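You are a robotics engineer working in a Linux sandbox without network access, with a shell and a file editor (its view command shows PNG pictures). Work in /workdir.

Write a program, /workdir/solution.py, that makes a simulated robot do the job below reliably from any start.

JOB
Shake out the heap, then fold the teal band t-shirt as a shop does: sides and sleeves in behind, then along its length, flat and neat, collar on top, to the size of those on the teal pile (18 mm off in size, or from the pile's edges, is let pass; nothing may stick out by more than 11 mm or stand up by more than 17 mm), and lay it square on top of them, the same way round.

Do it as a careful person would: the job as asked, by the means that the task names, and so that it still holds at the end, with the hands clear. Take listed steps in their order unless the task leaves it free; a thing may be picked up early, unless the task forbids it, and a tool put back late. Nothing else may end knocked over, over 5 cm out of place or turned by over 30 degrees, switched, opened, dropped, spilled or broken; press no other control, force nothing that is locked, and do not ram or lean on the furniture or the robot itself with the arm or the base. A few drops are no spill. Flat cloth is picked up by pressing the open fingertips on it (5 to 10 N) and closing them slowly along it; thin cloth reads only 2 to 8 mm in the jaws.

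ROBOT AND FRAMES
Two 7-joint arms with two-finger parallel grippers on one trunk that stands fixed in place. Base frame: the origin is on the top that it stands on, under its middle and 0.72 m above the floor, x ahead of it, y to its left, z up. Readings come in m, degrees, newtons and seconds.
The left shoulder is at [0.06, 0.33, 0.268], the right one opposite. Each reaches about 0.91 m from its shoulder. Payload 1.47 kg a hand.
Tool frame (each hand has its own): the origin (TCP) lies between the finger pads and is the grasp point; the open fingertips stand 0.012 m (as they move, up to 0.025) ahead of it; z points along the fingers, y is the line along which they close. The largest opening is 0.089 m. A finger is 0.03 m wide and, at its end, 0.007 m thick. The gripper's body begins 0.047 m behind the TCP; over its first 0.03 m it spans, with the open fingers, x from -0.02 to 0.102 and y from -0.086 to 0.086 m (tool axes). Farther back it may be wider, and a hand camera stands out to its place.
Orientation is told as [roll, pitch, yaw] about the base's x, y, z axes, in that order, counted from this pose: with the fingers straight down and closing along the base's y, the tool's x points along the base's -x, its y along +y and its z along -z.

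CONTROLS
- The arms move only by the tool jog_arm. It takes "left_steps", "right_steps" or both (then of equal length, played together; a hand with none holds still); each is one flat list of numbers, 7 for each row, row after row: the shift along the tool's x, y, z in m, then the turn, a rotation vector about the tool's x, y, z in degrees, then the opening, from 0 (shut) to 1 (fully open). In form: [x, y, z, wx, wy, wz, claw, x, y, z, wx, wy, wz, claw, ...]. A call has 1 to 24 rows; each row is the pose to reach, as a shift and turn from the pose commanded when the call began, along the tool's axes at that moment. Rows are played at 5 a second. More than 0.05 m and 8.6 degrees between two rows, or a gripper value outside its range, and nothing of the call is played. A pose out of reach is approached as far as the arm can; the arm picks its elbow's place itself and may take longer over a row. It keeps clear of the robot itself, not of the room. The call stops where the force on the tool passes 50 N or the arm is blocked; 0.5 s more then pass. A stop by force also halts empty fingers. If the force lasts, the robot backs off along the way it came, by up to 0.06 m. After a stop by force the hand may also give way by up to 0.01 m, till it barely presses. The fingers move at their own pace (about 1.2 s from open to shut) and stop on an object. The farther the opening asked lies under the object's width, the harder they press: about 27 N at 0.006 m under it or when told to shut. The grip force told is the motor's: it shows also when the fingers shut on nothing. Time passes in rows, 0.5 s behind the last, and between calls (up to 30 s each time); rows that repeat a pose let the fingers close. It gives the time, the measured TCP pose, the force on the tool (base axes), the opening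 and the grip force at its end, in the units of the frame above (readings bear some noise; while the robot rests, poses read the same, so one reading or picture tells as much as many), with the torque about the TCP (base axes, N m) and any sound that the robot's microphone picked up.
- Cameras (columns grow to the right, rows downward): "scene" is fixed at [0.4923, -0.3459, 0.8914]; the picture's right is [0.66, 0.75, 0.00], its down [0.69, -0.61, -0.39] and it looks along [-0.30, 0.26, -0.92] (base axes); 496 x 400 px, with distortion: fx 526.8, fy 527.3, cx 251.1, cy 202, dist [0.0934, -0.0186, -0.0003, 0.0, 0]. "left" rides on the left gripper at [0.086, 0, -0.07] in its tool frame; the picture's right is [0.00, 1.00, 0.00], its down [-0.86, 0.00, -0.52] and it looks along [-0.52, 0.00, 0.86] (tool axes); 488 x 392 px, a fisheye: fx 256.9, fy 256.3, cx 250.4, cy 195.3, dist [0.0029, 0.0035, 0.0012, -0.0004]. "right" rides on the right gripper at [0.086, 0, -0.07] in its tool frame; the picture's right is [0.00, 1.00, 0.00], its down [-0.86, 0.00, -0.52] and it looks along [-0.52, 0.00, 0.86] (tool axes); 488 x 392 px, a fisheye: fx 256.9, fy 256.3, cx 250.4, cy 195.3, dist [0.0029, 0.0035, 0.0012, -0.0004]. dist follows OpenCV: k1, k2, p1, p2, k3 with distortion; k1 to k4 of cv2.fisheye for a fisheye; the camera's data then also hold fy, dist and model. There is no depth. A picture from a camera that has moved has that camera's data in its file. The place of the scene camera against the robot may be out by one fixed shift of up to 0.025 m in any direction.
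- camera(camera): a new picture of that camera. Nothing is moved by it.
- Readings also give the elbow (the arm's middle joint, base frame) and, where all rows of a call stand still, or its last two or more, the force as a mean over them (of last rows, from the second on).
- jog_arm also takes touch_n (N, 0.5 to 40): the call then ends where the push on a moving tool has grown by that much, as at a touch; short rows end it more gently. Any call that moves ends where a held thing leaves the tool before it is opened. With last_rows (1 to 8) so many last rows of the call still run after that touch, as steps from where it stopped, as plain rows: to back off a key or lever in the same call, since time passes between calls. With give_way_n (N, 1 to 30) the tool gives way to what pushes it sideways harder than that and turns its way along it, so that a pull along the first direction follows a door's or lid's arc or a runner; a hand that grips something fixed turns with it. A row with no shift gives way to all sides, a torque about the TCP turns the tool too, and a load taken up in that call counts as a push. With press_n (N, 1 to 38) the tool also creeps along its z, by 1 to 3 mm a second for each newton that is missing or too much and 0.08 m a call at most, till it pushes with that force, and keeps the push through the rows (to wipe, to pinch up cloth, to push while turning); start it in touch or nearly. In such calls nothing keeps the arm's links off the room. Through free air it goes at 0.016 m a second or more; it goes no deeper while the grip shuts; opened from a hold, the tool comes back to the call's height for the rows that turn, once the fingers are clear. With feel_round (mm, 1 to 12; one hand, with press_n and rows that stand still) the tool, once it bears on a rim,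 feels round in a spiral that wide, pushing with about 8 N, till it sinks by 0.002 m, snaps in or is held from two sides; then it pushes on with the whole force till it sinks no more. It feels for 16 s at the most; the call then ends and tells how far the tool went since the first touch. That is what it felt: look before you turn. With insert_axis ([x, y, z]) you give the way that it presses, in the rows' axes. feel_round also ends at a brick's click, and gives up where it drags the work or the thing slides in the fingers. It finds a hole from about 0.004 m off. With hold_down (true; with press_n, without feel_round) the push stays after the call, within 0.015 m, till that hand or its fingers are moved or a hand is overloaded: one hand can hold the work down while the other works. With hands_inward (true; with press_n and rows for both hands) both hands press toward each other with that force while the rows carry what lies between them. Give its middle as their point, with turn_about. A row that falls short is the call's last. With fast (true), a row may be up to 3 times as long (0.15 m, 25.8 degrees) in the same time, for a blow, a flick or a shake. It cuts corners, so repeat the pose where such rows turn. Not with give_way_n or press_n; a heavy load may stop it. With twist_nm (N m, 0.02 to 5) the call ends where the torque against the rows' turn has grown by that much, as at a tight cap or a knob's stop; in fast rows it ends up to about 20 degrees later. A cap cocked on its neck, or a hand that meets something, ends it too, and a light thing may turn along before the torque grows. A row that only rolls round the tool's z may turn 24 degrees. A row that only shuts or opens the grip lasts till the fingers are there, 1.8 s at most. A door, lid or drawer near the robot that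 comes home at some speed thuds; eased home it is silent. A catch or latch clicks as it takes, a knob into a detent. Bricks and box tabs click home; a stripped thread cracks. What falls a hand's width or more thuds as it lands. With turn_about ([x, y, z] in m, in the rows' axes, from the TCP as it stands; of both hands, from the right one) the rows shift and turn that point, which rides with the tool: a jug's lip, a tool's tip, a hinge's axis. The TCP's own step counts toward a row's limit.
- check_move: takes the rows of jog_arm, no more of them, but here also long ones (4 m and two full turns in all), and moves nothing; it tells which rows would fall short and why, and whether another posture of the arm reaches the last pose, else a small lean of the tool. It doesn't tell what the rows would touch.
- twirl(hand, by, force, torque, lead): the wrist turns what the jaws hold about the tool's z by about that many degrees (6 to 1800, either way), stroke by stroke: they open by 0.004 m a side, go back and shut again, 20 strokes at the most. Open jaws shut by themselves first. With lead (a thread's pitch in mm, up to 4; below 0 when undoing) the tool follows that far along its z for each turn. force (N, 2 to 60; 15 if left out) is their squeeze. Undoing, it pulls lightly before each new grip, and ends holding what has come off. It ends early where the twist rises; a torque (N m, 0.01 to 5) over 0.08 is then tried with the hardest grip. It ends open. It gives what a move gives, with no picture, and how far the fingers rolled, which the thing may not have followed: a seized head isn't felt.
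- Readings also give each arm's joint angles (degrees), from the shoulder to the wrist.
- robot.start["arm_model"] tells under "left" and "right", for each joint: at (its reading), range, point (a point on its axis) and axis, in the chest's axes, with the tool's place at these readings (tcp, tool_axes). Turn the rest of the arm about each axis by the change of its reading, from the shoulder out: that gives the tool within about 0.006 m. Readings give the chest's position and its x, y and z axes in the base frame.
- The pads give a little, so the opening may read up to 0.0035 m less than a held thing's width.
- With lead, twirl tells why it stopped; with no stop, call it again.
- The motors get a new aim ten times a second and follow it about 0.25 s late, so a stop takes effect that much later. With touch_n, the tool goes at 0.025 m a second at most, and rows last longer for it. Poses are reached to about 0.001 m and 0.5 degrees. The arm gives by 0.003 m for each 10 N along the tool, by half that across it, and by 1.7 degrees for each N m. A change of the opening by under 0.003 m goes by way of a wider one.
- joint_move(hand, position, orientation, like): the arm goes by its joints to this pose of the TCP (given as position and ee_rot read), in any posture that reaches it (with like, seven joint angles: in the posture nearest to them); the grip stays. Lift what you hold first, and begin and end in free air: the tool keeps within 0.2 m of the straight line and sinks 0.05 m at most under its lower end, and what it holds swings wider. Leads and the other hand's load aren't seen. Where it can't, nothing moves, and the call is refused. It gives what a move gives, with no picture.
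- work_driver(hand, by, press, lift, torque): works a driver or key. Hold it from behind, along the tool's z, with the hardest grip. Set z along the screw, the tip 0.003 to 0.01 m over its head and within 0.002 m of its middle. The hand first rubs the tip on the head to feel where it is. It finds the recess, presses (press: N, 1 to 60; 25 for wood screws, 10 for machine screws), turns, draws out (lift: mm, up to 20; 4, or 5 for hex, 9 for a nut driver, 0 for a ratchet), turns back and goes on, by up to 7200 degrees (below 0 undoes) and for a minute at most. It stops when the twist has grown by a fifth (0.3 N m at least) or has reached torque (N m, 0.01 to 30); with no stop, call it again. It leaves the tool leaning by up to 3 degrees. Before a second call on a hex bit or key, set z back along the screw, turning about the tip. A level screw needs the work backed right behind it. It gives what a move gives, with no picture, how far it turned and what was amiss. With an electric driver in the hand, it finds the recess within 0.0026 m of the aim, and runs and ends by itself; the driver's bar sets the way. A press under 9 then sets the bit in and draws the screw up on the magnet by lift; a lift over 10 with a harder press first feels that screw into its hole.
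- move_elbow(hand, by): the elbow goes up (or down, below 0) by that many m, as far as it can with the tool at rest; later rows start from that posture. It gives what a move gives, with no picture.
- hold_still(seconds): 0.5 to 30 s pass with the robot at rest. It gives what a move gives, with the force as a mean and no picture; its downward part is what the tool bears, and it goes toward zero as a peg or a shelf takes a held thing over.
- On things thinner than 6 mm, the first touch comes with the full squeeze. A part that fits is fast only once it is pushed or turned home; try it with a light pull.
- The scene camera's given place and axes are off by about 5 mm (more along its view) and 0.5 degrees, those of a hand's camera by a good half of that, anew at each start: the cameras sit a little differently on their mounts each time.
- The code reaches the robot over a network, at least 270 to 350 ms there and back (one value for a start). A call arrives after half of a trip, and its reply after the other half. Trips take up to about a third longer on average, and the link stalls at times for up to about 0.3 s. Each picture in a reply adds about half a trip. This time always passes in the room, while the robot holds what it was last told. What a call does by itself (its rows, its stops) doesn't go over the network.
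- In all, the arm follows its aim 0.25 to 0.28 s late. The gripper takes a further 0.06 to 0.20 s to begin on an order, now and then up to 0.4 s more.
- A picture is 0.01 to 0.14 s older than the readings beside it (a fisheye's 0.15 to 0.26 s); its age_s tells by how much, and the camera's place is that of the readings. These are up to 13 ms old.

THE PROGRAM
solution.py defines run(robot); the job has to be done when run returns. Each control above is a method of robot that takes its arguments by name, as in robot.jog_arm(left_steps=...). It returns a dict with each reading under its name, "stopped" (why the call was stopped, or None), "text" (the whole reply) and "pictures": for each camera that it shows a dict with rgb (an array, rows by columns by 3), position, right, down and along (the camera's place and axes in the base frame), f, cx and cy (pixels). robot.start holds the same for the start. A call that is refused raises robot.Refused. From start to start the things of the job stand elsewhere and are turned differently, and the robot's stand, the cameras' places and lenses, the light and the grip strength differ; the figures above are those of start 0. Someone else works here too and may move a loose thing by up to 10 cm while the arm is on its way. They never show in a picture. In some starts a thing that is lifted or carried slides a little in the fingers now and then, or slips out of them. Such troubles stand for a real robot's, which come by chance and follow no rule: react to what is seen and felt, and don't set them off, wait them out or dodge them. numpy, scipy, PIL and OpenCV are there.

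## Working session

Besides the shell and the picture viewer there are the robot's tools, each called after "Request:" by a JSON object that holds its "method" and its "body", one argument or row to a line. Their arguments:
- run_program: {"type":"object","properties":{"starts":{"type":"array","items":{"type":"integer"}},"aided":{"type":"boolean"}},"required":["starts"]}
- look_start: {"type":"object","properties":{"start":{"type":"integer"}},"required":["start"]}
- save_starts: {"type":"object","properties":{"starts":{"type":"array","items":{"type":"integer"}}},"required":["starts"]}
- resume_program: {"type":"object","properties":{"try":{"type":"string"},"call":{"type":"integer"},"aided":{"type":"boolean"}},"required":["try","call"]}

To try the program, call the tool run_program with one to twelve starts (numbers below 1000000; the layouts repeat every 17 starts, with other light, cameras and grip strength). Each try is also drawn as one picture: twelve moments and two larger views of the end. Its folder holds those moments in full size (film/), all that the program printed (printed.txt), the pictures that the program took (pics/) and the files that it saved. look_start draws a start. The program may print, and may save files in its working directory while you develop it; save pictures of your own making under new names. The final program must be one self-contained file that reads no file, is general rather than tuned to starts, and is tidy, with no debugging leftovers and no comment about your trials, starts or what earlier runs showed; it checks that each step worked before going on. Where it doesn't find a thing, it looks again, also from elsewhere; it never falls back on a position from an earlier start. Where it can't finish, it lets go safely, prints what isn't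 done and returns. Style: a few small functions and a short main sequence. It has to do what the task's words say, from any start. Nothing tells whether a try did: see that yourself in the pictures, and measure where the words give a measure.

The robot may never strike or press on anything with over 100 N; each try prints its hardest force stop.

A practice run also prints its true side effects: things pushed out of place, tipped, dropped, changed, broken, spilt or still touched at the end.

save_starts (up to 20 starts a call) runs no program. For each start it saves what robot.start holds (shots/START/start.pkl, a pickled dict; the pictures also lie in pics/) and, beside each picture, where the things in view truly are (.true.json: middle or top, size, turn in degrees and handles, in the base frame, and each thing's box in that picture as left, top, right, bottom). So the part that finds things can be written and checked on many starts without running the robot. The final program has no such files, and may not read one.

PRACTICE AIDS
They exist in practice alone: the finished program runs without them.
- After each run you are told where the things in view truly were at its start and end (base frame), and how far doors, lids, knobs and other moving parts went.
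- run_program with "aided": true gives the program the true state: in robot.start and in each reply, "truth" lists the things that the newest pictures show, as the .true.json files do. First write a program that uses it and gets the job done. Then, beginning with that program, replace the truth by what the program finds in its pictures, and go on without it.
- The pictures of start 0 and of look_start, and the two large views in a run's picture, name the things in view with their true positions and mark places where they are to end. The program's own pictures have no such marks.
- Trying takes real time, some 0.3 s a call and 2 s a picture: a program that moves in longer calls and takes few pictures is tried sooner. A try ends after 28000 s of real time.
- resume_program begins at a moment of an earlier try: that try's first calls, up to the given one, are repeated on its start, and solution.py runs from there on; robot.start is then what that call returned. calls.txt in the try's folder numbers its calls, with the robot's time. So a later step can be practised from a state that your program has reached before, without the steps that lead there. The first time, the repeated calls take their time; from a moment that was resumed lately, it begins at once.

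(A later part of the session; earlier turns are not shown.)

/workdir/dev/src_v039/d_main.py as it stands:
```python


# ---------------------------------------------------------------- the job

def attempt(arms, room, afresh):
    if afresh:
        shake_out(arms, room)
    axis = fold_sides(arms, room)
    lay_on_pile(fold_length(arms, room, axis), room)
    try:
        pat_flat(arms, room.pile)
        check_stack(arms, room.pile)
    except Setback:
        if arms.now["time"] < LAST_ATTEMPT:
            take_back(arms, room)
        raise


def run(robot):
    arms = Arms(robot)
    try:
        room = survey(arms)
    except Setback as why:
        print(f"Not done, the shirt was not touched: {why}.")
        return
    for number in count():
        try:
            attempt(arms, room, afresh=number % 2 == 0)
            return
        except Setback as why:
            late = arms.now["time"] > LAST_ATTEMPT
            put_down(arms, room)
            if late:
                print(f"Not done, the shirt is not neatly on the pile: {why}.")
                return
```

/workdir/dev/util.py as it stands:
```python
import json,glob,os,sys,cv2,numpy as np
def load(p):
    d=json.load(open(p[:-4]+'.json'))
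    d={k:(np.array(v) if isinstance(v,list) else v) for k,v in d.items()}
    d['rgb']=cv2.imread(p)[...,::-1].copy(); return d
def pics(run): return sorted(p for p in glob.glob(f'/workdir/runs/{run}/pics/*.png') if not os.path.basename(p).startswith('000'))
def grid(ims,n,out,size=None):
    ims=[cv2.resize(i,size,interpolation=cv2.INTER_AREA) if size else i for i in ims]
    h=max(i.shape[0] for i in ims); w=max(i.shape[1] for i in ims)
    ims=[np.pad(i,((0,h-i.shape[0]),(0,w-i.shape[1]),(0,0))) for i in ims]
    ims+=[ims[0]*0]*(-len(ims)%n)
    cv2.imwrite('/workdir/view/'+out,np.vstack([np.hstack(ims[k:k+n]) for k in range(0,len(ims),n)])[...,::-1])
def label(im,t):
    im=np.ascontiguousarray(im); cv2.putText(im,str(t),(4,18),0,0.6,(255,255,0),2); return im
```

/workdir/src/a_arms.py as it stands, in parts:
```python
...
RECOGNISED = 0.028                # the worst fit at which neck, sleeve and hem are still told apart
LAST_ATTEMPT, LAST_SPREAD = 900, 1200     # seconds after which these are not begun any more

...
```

Request:
{"method": "run_program", "body": {
  "starts": [203,204,205,206,211,212,213,214,216,217,218,219]
}}

```text
start 203: the program ran to its end; ended at 1232 s after 463 calls; force stops 0; side effects: none; picture: runs/039_start203/film.png
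truly, at the start (base frame, m): teal band t-shirt middle [0.338, -0.304, 0.035], its own corners (two of the hem, then the upper outer ends) [[0.266, -0.268, 0.002], [0.343, -0.282, 0.001], [0.313, -0.401, 0.001], [0.312, -0.213, 0.003]], the middle of its top edge [0.402, -0.389, 0.002], 17% lying open; folded teal t-shirt middle [0.319, 0.206, 0.031], turned 75.0 degrees; folded teal t-shirt middle [0.321, 0.204, 0.01], turned 72.0 degrees
truly, at the end (base frame, m): teal band t-shirt middle [0.355, -0.234, 0.004], its own corners (two of the hem, then the upper outer ends) [[0.286, 0.019, 0.008], [0.487, 0.021, 0.002], [0.572, -0.351, -0.027], [0.364, -0.365, 0.005]], the middle of its top edge [0.325, -0.455, 0.002], 76% lying open; folded teal t-shirt middle [0.319, 0.206, 0.031], turned 75.0 degrees; folded teal t-shirt middle [0.321, 0.204, 0.01], turned 72.0 degrees; green jack plug middle [0.31, 0.489, 0.007], turned 180.0 degrees; green jack plug middle [0.275, 0.489, 0.007], turned 180.0 degrees
truly, parts that move: office chair seat turns from 0 (shut) to 90 (open) degrees: 0 at the start, 0 to 0 on the way, 0 at the end
Not done, the shirt is not neatly on the pile: the shirt does not come to lie flat.

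start 204: the program ran to its end; ended at 462 s after 184 calls; force stops 0; side effects: none; picture: runs/039_start204/film.png
truly, at the start (base frame, m): teal band t-shirt middle [0.406, -0.232, 0.035], its own corners (two of the hem, then the upper outer ends) [[0.325, -0.228, 0.002], [0.401, -0.209, 0.001], [0.423, -0.33, 0.001], [0.344, -0.16, 0.003]], the middle of its top edge [0.498, -0.283, 0.002], 17% lying open; folded teal t-shirt middle [0.367, 0.267, 0.031], turned 93.0 degrees; folded teal t-shirt middle [0.368, 0.262, 0.01], turned 91.0 degrees
truly, at the end (base frame, m): teal band t-shirt middle [0.378, 0.28, 0.053], its own corners (two of the hem, then the upper outer ends) [[0.263, 0.215, 0.053], [0.28, 0.304, 0.052], [0.353, 0.307, 0.047], [0.352, 0.333, 0.062]], the middle of its top edge [0.269, 0.271, 0.06], 26% lying open; folded teal t-shirt middle [0.37, 0.27, 0.031], turned 94.0 degrees; folded teal t-shirt middle [0.37, 0.264, 0.01], turned 91.0 degrees
truly, parts that move: office chair seat turns from 0 (shut) to 90 (open) degrees: 0 at the start, 0 to 0 on the way, 0 at the end

start 205: the program ran to its end; ended at 334 s after 127 calls; force stops 0; side effects: none; picture: runs/039_start205/film.png
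truly, at the start (base frame, m): teal band t-shirt middle [0.527, -0.137, 0.035], its own corners (two of the hem, then the upper outer ends) [[0.448, -0.117, 0.002], [0.527, -0.114, 0.001], [0.523, -0.237, 0.001], [0.482, -0.054, 0.003]], the middle of its top edge [0.607, -0.206, 0.002], 17% lying open; folded teal t-shirt middle [0.412, 0.301, 0.031], turned 95.0 degrees; folded teal t-shirt middle [0.411, 0.294, 0.01], turned 93.0 degrees
truly, at the end (base frame, m): teal band t-shirt middle [0.418, 0.305, 0.052], its own corners (two of the hem, then the upper outer ends) [[0.296, 0.254, 0.052], [0.308, 0.335, 0.053], [0.419, 0.257, 0.05], [0.387, 0.359, 0.058]], the middle of its top edge [0.307, 0.308, 0.051], 26% lying open; folded teal t-shirt middle [0.412, 0.301, 0.031], turned 95.0 degrees; folded teal t-shirt middle [0.411, 0.294, 0.01], turned 93.0 degrees
truly, parts that move: office chair seat turns from 0 (shut) to 90 (open) degrees: 0 at the start, 0 to 0 on the way, 0 at the end

start 206: the program ran to its end; ended at 481 s after 184 calls; force stops 0; side effects: none; picture: runs/039_start206/film.png
truly, at the start (base frame, m): teal band t-shirt middle [0.47, -0.147, 0.035], its own corners (two of the hem, then the upper outer ends) [[0.39, -0.135, 0.002], [0.467, -0.124, 0.001], [0.476, -0.247, 0.001], [0.417, -0.068, 0.003]], the middle of its top edge [0.557, -0.208, 0.002], 17% lying open; folded teal t-shirt middle [0.371, 0.262, 0.031], turned 76.0 degrees; folded teal t-shirt middle [0.373, 0.262, 0.01], turned 74.0 degrees
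truly, at the end (base frame, m): teal band t-shirt middle [0.374, 0.269, 0.052], its own corners (two of the hem, then the upper outer ends) [[0.248, 0.26, 0.051], [0.314, 0.353, 0.052], [0.365, 0.285, 0.047], [0.362, 0.334, 0.056]], the middle of its top edge [0.269, 0.309, 0.049], 27% lying open; folded teal t-shirt middle [0.371, 0.262, 0.031], turned 76.0 degrees; folded teal t-shirt middle [0.373, 0.262, 0.01], turned 74.0 degrees
truly, parts that move: office chair seat turns from 0 (shut) to 90 (open) degrees: 0 at the start, 0 to 0 on the way, 0 at the end

start 211: the program ran to its end; ended at 434 s after 168 calls; force stops 0; side effects: none; picture: runs/039_start211/film.png
truly, at the start (base frame, m): teal band t-shirt middle [0.576, -0.214, 0.035], its own corners (two of the hem, then the upper outer ends) [[0.497, -0.199, 0.002], [0.575, -0.191, 0.001], [0.579, -0.314, 0.001], [0.526, -0.134, 0.003]], the middle of its top edge [0.66, -0.279, 0.002], 17% lying open; folded teal t-shirt middle [0.455, 0.29, 0.031], turned 80.0 degrees
truly, at the end (base frame, m): teal band t-shirt middle [0.466, 0.295, 0.052], its own corners (two of the hem, then the upper outer ends) [[0.356, 0.225, 0.05], [0.359, 0.389, 0.051], [0.443, 0.243, 0.05], [0.454, 0.353, 0.055]], the middle of its top edge [0.356, 0.326, 0.052], 28% lying open; folded teal t-shirt middle [0.455, 0.29, 0.031], turned 80.0 degrees; folded teal t-shirt middle [0.457, 0.293, 0.01], turned 78.0 degrees

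start 212: the program ran to its end; ended at 569 s after 207 calls; force stops 0; side effects: none; picture: runs/039_start212/film.png
truly, at the start (base frame, m): teal band t-shirt middle [0.505, -0.209, 0.035], its own corners (two of the hem, then the upper outer ends) [[0.425, -0.195, 0.002], [0.503, -0.186, 0.001], [0.509, -0.309, 0.001], [0.454, -0.129, 0.003]], the middle of its top edge [0.59, -0.272, 0.002], 17% lying open; folded teal t-shirt middle [0.441, 0.349, 0.031], turned 82.0 degrees; folded teal t-shirt middle [0.444, 0.352, 0.01], turned 79.0 degrees
truly, at the end (base frame, m): teal band t-shirt middle [0.45, 0.35, 0.052], its own corners (two of the hem, then the upper outer ends) [[0.354, 0.302, 0.054], [0.347, 0.411, 0.052], [0.433, 0.31, 0.054], [0.426, 0.403, 0.057]], the middle of its top edge [0.338, 0.377, 0.05], 28% lying open; folded teal t-shirt middle [0.441, 0.349, 0.031], turned 82.0 degrees; folded teal t-shirt middle [0.444, 0.352, 0.01], turned 79.0 degrees

start 213: the program ran to its end; ended at 476 s after 176 calls; force stops 0; side effects: none; picture: runs/039_start213/film.png
truly, at the start (base frame, m): teal band t-shirt middle [0.617, -0.155, 0.035], its own corners (two of the hem, then the upper outer ends) [[0.536, -0.16, 0.002], [0.609, -0.133, 0.001], [0.644, -0.251, 0.001], [0.548, -0.09, 0.003]], the middle of its top edge [0.714, -0.196, 0.002], 17% lying open; folded teal t-shirt middle [0.54, 0.341, 0.031], turned 106.0 degrees
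truly, at the end (base frame, m): teal band t-shirt middle [0.539, 0.345, 0.053], its own corners (two of the hem, then the upper outer ends) [[0.453, 0.276, 0.056], [0.438, 0.375, 0.053], [0.545, 0.318, 0.055], [0.489, 0.391, 0.06]], the middle of its top edge [0.424, 0.322, 0.066], 26% lying open; folded teal t-shirt middle [0.54, 0.341, 0.031], turned 106.0 degrees; folded teal t-shirt middle [0.541, 0.332, 0.01], turned 103.0 degrees

start 214: the program ran to its end; ended at 425 s after 159 calls; force stops 0; side effects: none; picture: runs/039_start214/film.png
truly, at the start (base frame, m): teal band t-shirt middle [0.608, -0.146, 0.035], its own corners (two of the hem, then the upper outer ends) [[0.527, -0.15, 0.002], [0.601, -0.124, 0.001], [0.634, -0.243, 0.001], [0.54, -0.08, 0.003]], the middle of its top edge [0.705, -0.189, 0.002], 17% lying open; folded teal t-shirt middle [0.544, 0.262, 0.031], turned 107.0 degrees; folded teal t-shirt middle [0.545, 0.253, 0.01], turned 105.0 degrees
truly, at the end (base frame, m): teal band t-shirt middle [0.548, 0.274, 0.053], its own corners (two of the hem, then the upper outer ends) [[0.461, 0.176, 0.059], [0.427, 0.313, 0.051], [0.543, 0.223, 0.046], [0.523, 0.326, 0.06]], the middle of its top edge [0.45, 0.234, 0.052], 27% lying open; folded teal t-shirt middle [0.544, 0.262, 0.031], turned 107.0 degrees; folded teal t-shirt middle [0.545, 0.253, 0.01], turned 105.0 degrees
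truly, parts that move: office chair seat turns from 0 (shut) to 90 (open) degrees: 0 at the start, 0 to 0 on the way, 0 at the end

start 216: the program ran to its end; ended at 1009 s after 364 calls; force stops 0; side effects: none; picture: runs/039_start216/film.png
truly, at the start (base frame, m): teal band t-shirt middle [0.43, -0.184, 0.035], its own corners (two of the hem, then the upper outer ends) [[0.35, -0.19, 0.002], [0.423, -0.162, 0.001], [0.46, -0.28, 0.001], [0.361, -0.12, 0.003]], the middle of its top edge [0.529, -0.223, 0.002], 17% lying open
truly, at the end (base frame, m): teal band t-shirt middle [0.36, -0.019, 0.023], its own corners (two of the hem, then the upper outer ends) [[0.244, -0.055, 0.016], [0.312, 0.08, 0.011], [0.356, 0.006, 0.026], [0.386, -0.023, 0.03]], the middle of its top edge [0.362, 0.035, 0.038], 21% lying open; folded teal t-shirt middle [0.345, 0.251, 0.031], turned 99.0 degrees; folded teal t-shirt middle [0.345, 0.242, 0.01], turned 96.0 degrees
truly, parts that move: office chair seat turns from 0 (shut) to 90 (open) degrees: 0 at the start, 0 to 0 on the way, 0 at the end
Not done, the shirt is not neatly on the pile: the hands did not get hold of both halves.

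start 217: the program ran to its end; ended at 461 s after 185 calls; force stops 0; side effects: none; picture: runs/039_start217/film.png
truly, at the start (base frame, m): teal band t-shirt middle [0.603, -0.128, 0.035], its own corners (two of the hem, then the upper outer ends) [[0.524, -0.11, 0.002], [0.602, -0.105, 0.001], [0.601, -0.229, 0.001], [0.556, -0.046, 0.003]], the middle of its top edge [0.684, -0.196, 0.002], 17% lying open; folded teal t-shirt middle [0.541, 0.346, 0.031], turned 107.0 degrees; folded teal t-shirt middle [0.543, 0.336, 0.01], turned 104.0 degrees
truly, at the end (base frame, m): teal band t-shirt middle [0.543, 0.349, 0.052], its own corners (two of the hem, then the upper outer ends) [[0.448, 0.272, 0.048], [0.427, 0.349, 0.051], [0.542, 0.31, 0.051], [0.508, 0.393, 0.055]], the middle of its top edge [0.425, 0.322, 0.051], 28% lying open; folded teal t-shirt middle [0.541, 0.346, 0.031], turned 107.0 degrees; folded teal t-shirt middle [0.543, 0.336, 0.01], turned 104.0 degrees

start 218: the program ran to its end; ended at 367 s after 143 calls; force stops 0; side effects: none; picture: runs/039_start218/film.png
truly, at the start (base frame, m): teal band t-shirt middle [0.628, -0.122, 0.035], its own corners (two of the hem, then the upper outer ends) [[0.548, -0.114, 0.002], [0.625, -0.1, 0.001], [0.64, -0.222, 0.001], [0.571, -0.047, 0.003]], the middle of its top edge [0.718, -0.179, 0.002], 17% lying open; folded teal t-shirt middle [0.557, 0.3, 0.031], turned 97.0 degrees; folded teal t-shirt middle [0.557, 0.291, 0.01], turned 95.0 degrees
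truly, at the end (base frame, m): teal band t-shirt middle [0.571, 0.303, 0.053], its own corners (two of the hem, then the upper outer ends) [[0.469, 0.233, 0.057], [0.46, 0.352, 0.054], [0.577, 0.253, 0.048], [0.559, 0.345, 0.059]], the middle of its top edge [0.457, 0.3, 0.05], 27% lying open; folded teal t-shirt middle [0.557, 0.3, 0.031], turned 97.0 degrees; folded teal t-shirt middle [0.557, 0.291, 0.01], turned 95.0 degrees
truly, parts that move: office chair seat turns from 0 (shut) to 90 (open) degrees: 0 at the start, 0 to 0 on the way, 0 at the end

start 219: the program ran to its end; ended at 1198 s after 449 calls; force stops 0; side effects: none; picture: runs/039_start219/film.png
truly, at the start (base frame, m): teal band t-shirt middle [0.618, -0.157, 0.035], its own corners (two of the hem, then the upper outer ends) [[0.54, -0.135, 0.002], [0.618, -0.134, 0.001], [0.612, -0.257, 0.001], [0.575, -0.073, 0.003]], the middle of its top edge [0.697, -0.228, 0.002], 17% lying open; folded teal t-shirt middle [0.536, 0.32, 0.031], turned 111.0 degrees
truly, at the end (base frame, m): teal band t-shirt middle [0.536, 0.325, 0.052], its own corners (two of the hem, then the upper outer ends) [[0.454, 0.206, 0.047], [0.408, 0.34, 0.05], [0.55, 0.318, 0.051], [0.501, 0.359, 0.056]], the middle of its top edge [0.417, 0.287, 0.049], 29% lying open
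truly, parts that move: office chair seat turns from 0 (shut) to 90 (open) degrees: 0 at the start, 0 to 0 on the way, 0 at the end
Not done, the shirt is not neatly on the pile: the shirt on the pile does not show its front as the pile does.
```

```bash
cd /workdir; export OMP_NUM_THREADS=1 OPENBLAS_NUM_THREADS=1; timeout 60 python dev/top.py 039_start204 039_start205 039_start206 039_start211 039_start212 039_start213 039_start214 039_start217 039_start218 039_start219; python -c "
import cv2; i=cv2.imread('/workdir/view/a.png'); cv2.imwrite('/workdir/view/b.png',cv2.resize(i,None,fx=.8,fy=.8,interpolation=cv2.INTER_AREA))"; N=11 timeout 90 python dev/replay.py 039_start203 039_start216; python -c "
import cv2; i=cv2.imread('/workdir/view/a.png'); cv2.imwrite('/workdir/view/a.png',cv2.resize(i,None,fx=.6,fy=.6,interpolation=cv2.INTER_AREA))"; for s in 203 204 205 206 211 212 213 214 216 217 218 219; do echo $s $(grep -ciE "left the|slip|stopped" runs/039_start$s/calls.txt); done | tr '\n' ';'
```

```text
203 0;204 0;205 0;206 0;211 0;212 0;213 0;214 0;216 0;217 0;218 0;219 0;
```

View /workdir/view/b.png

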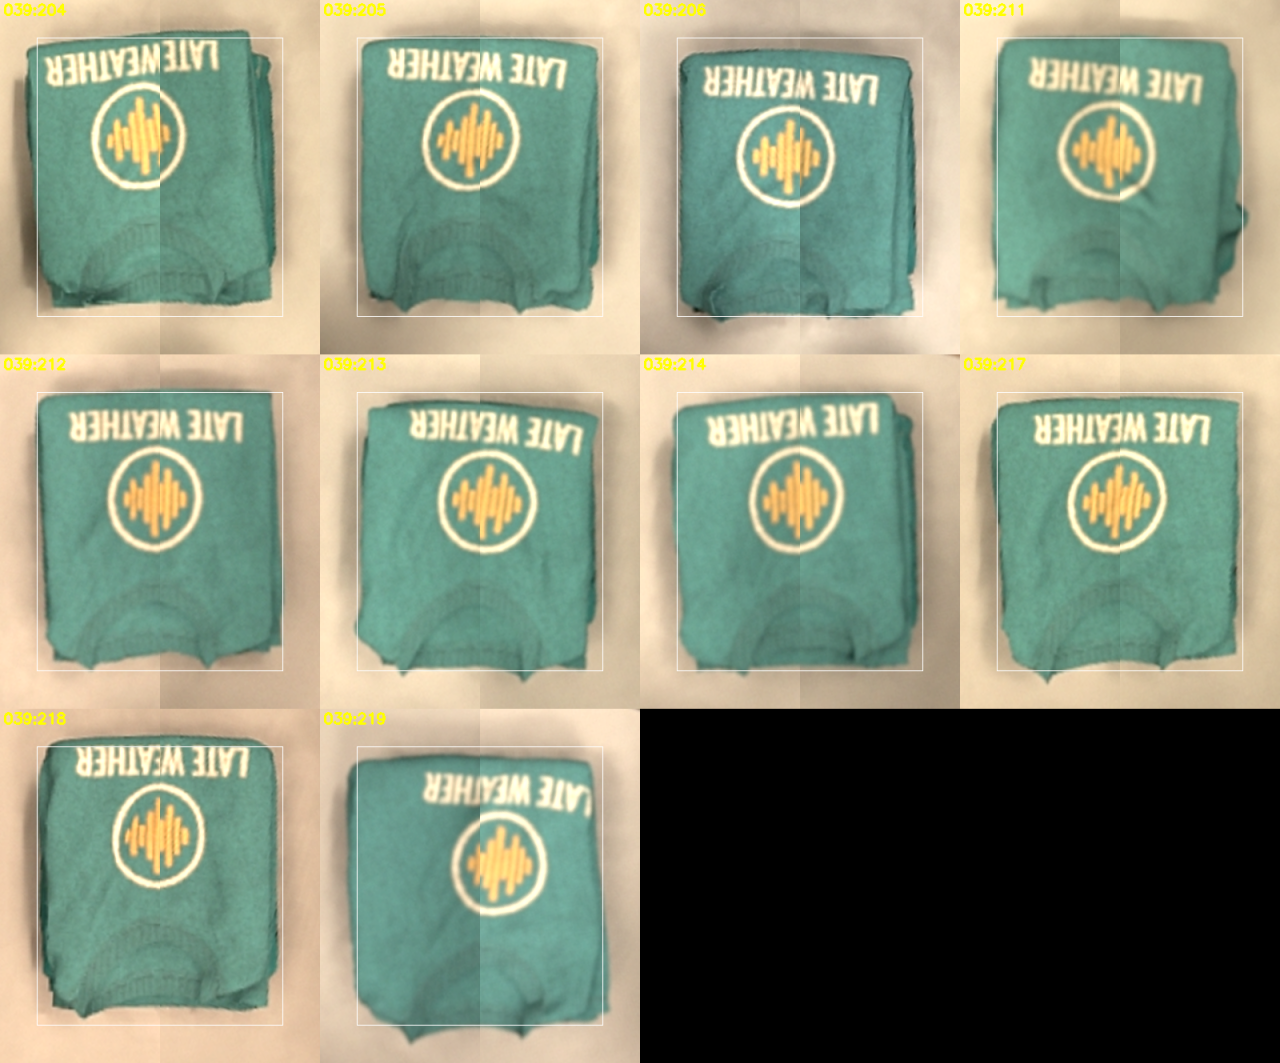

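View /workdir/view/a.png

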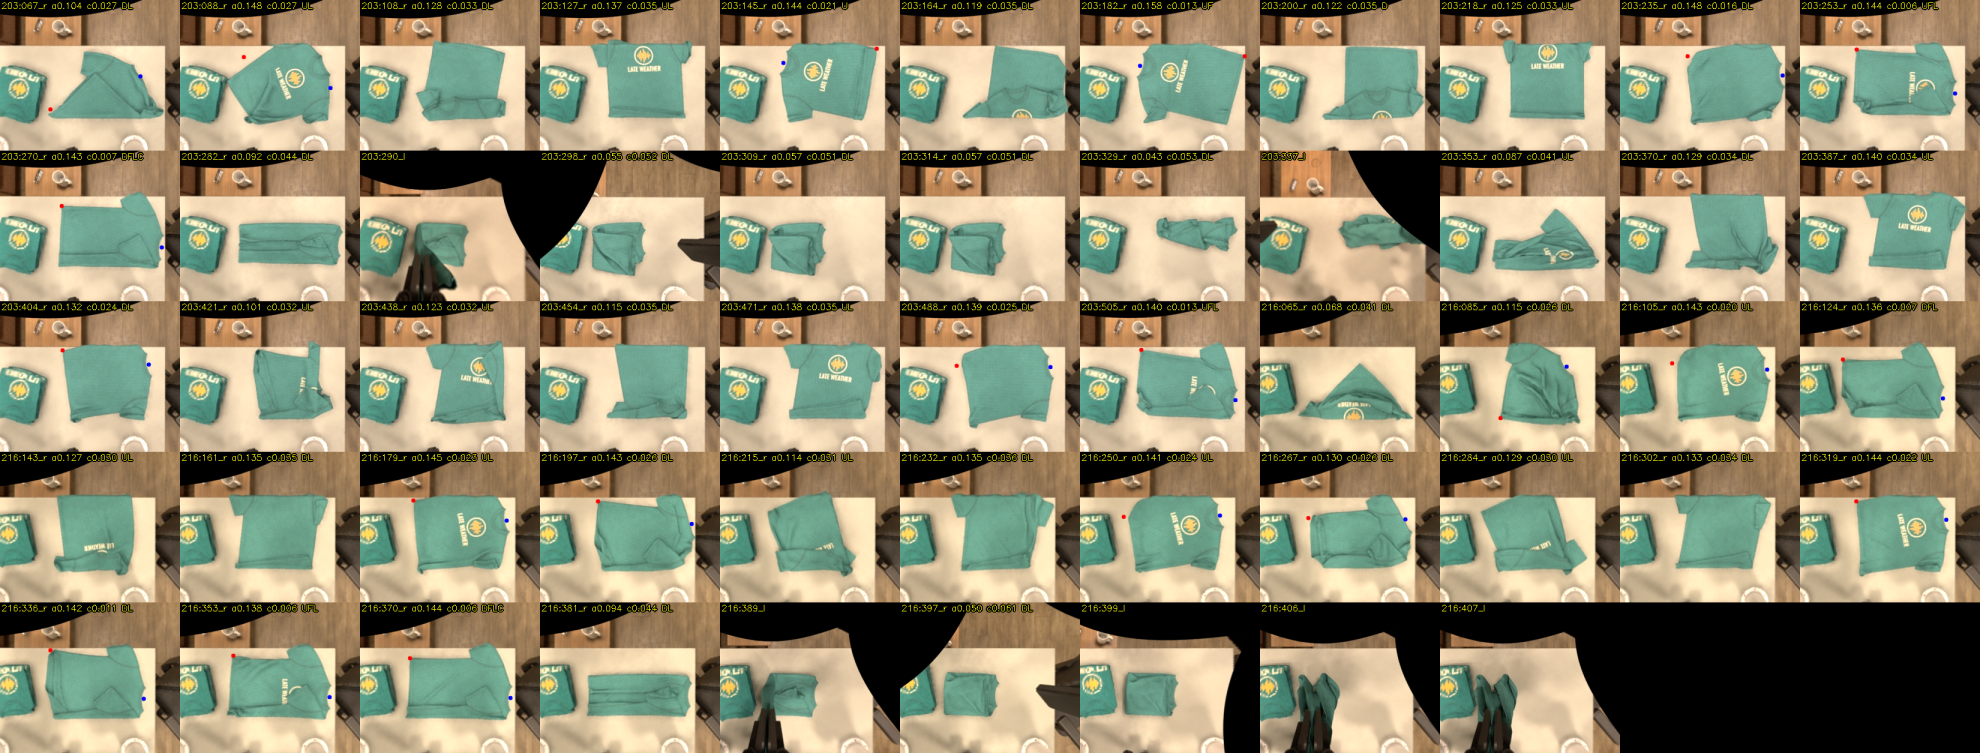

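```bash
cd /workdir; sed -i 's/^LAST_ATTEMPT, LAST_SPREAD = 900, 1200     #/LAST_ATTEMPT, LAST_SPREAD = 2100, 2400    #/' src/a_arms.py; cat src/a_arms.py src/b_see.py src/c_act.py src/d_main.py > solution.py; diff dev/final_C.py solution.py; python -c "import solution"; grep -nE "open\(|truth|imwrite|pickle|print\(" solution.py
```

```text
27c27
< LAST_ATTEMPT, LAST_SPREAD = 900, 1200     # seconds after which these are not begun any more
---
> LAST_ATTEMPT, LAST_SPREAD = 2100, 2400    # seconds after which these are not begun any more
858:        print(f"Not done, the shirt was not touched: {why}.")
868:                print(f"Not done, the shirt is not neatly on the pile: {why}.")
```

Request:
{"method": "run_program", "body": {
  "starts": [207]
}}

```text
start 207: the program ran to its end; ended at 23 s after 13 calls; force stops 0; side effects: none; picture: runs/040_start207/film.png
truly, at the start (base frame, m): teal band t-shirt middle [0.269, 0.019, 0.035], its own corners (two of the hem, then the upper outer ends) [[0.192, -0.007, 0.002], [0.256, 0.038, 0.001], [0.32, -0.067, 0.001], [0.186, 0.064, 0.003]], the middle of its top edge [0.374, 0.004, 0.002], 17% lying open
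truly, at the end (base frame, m): teal band t-shirt middle [0.269, 0.019, 0.035], its own corners (two of the hem, then the upper outer ends) [[0.192, -0.007, 0.002], [0.256, 0.038, 0.001], [0.32, -0.067, 0.001], [0.186, 0.064, 0.003]], the middle of its top edge [0.374, 0.004, 0.002], 17% lying open
Not done, the shirt was not touched: the pile is not in sight.
```

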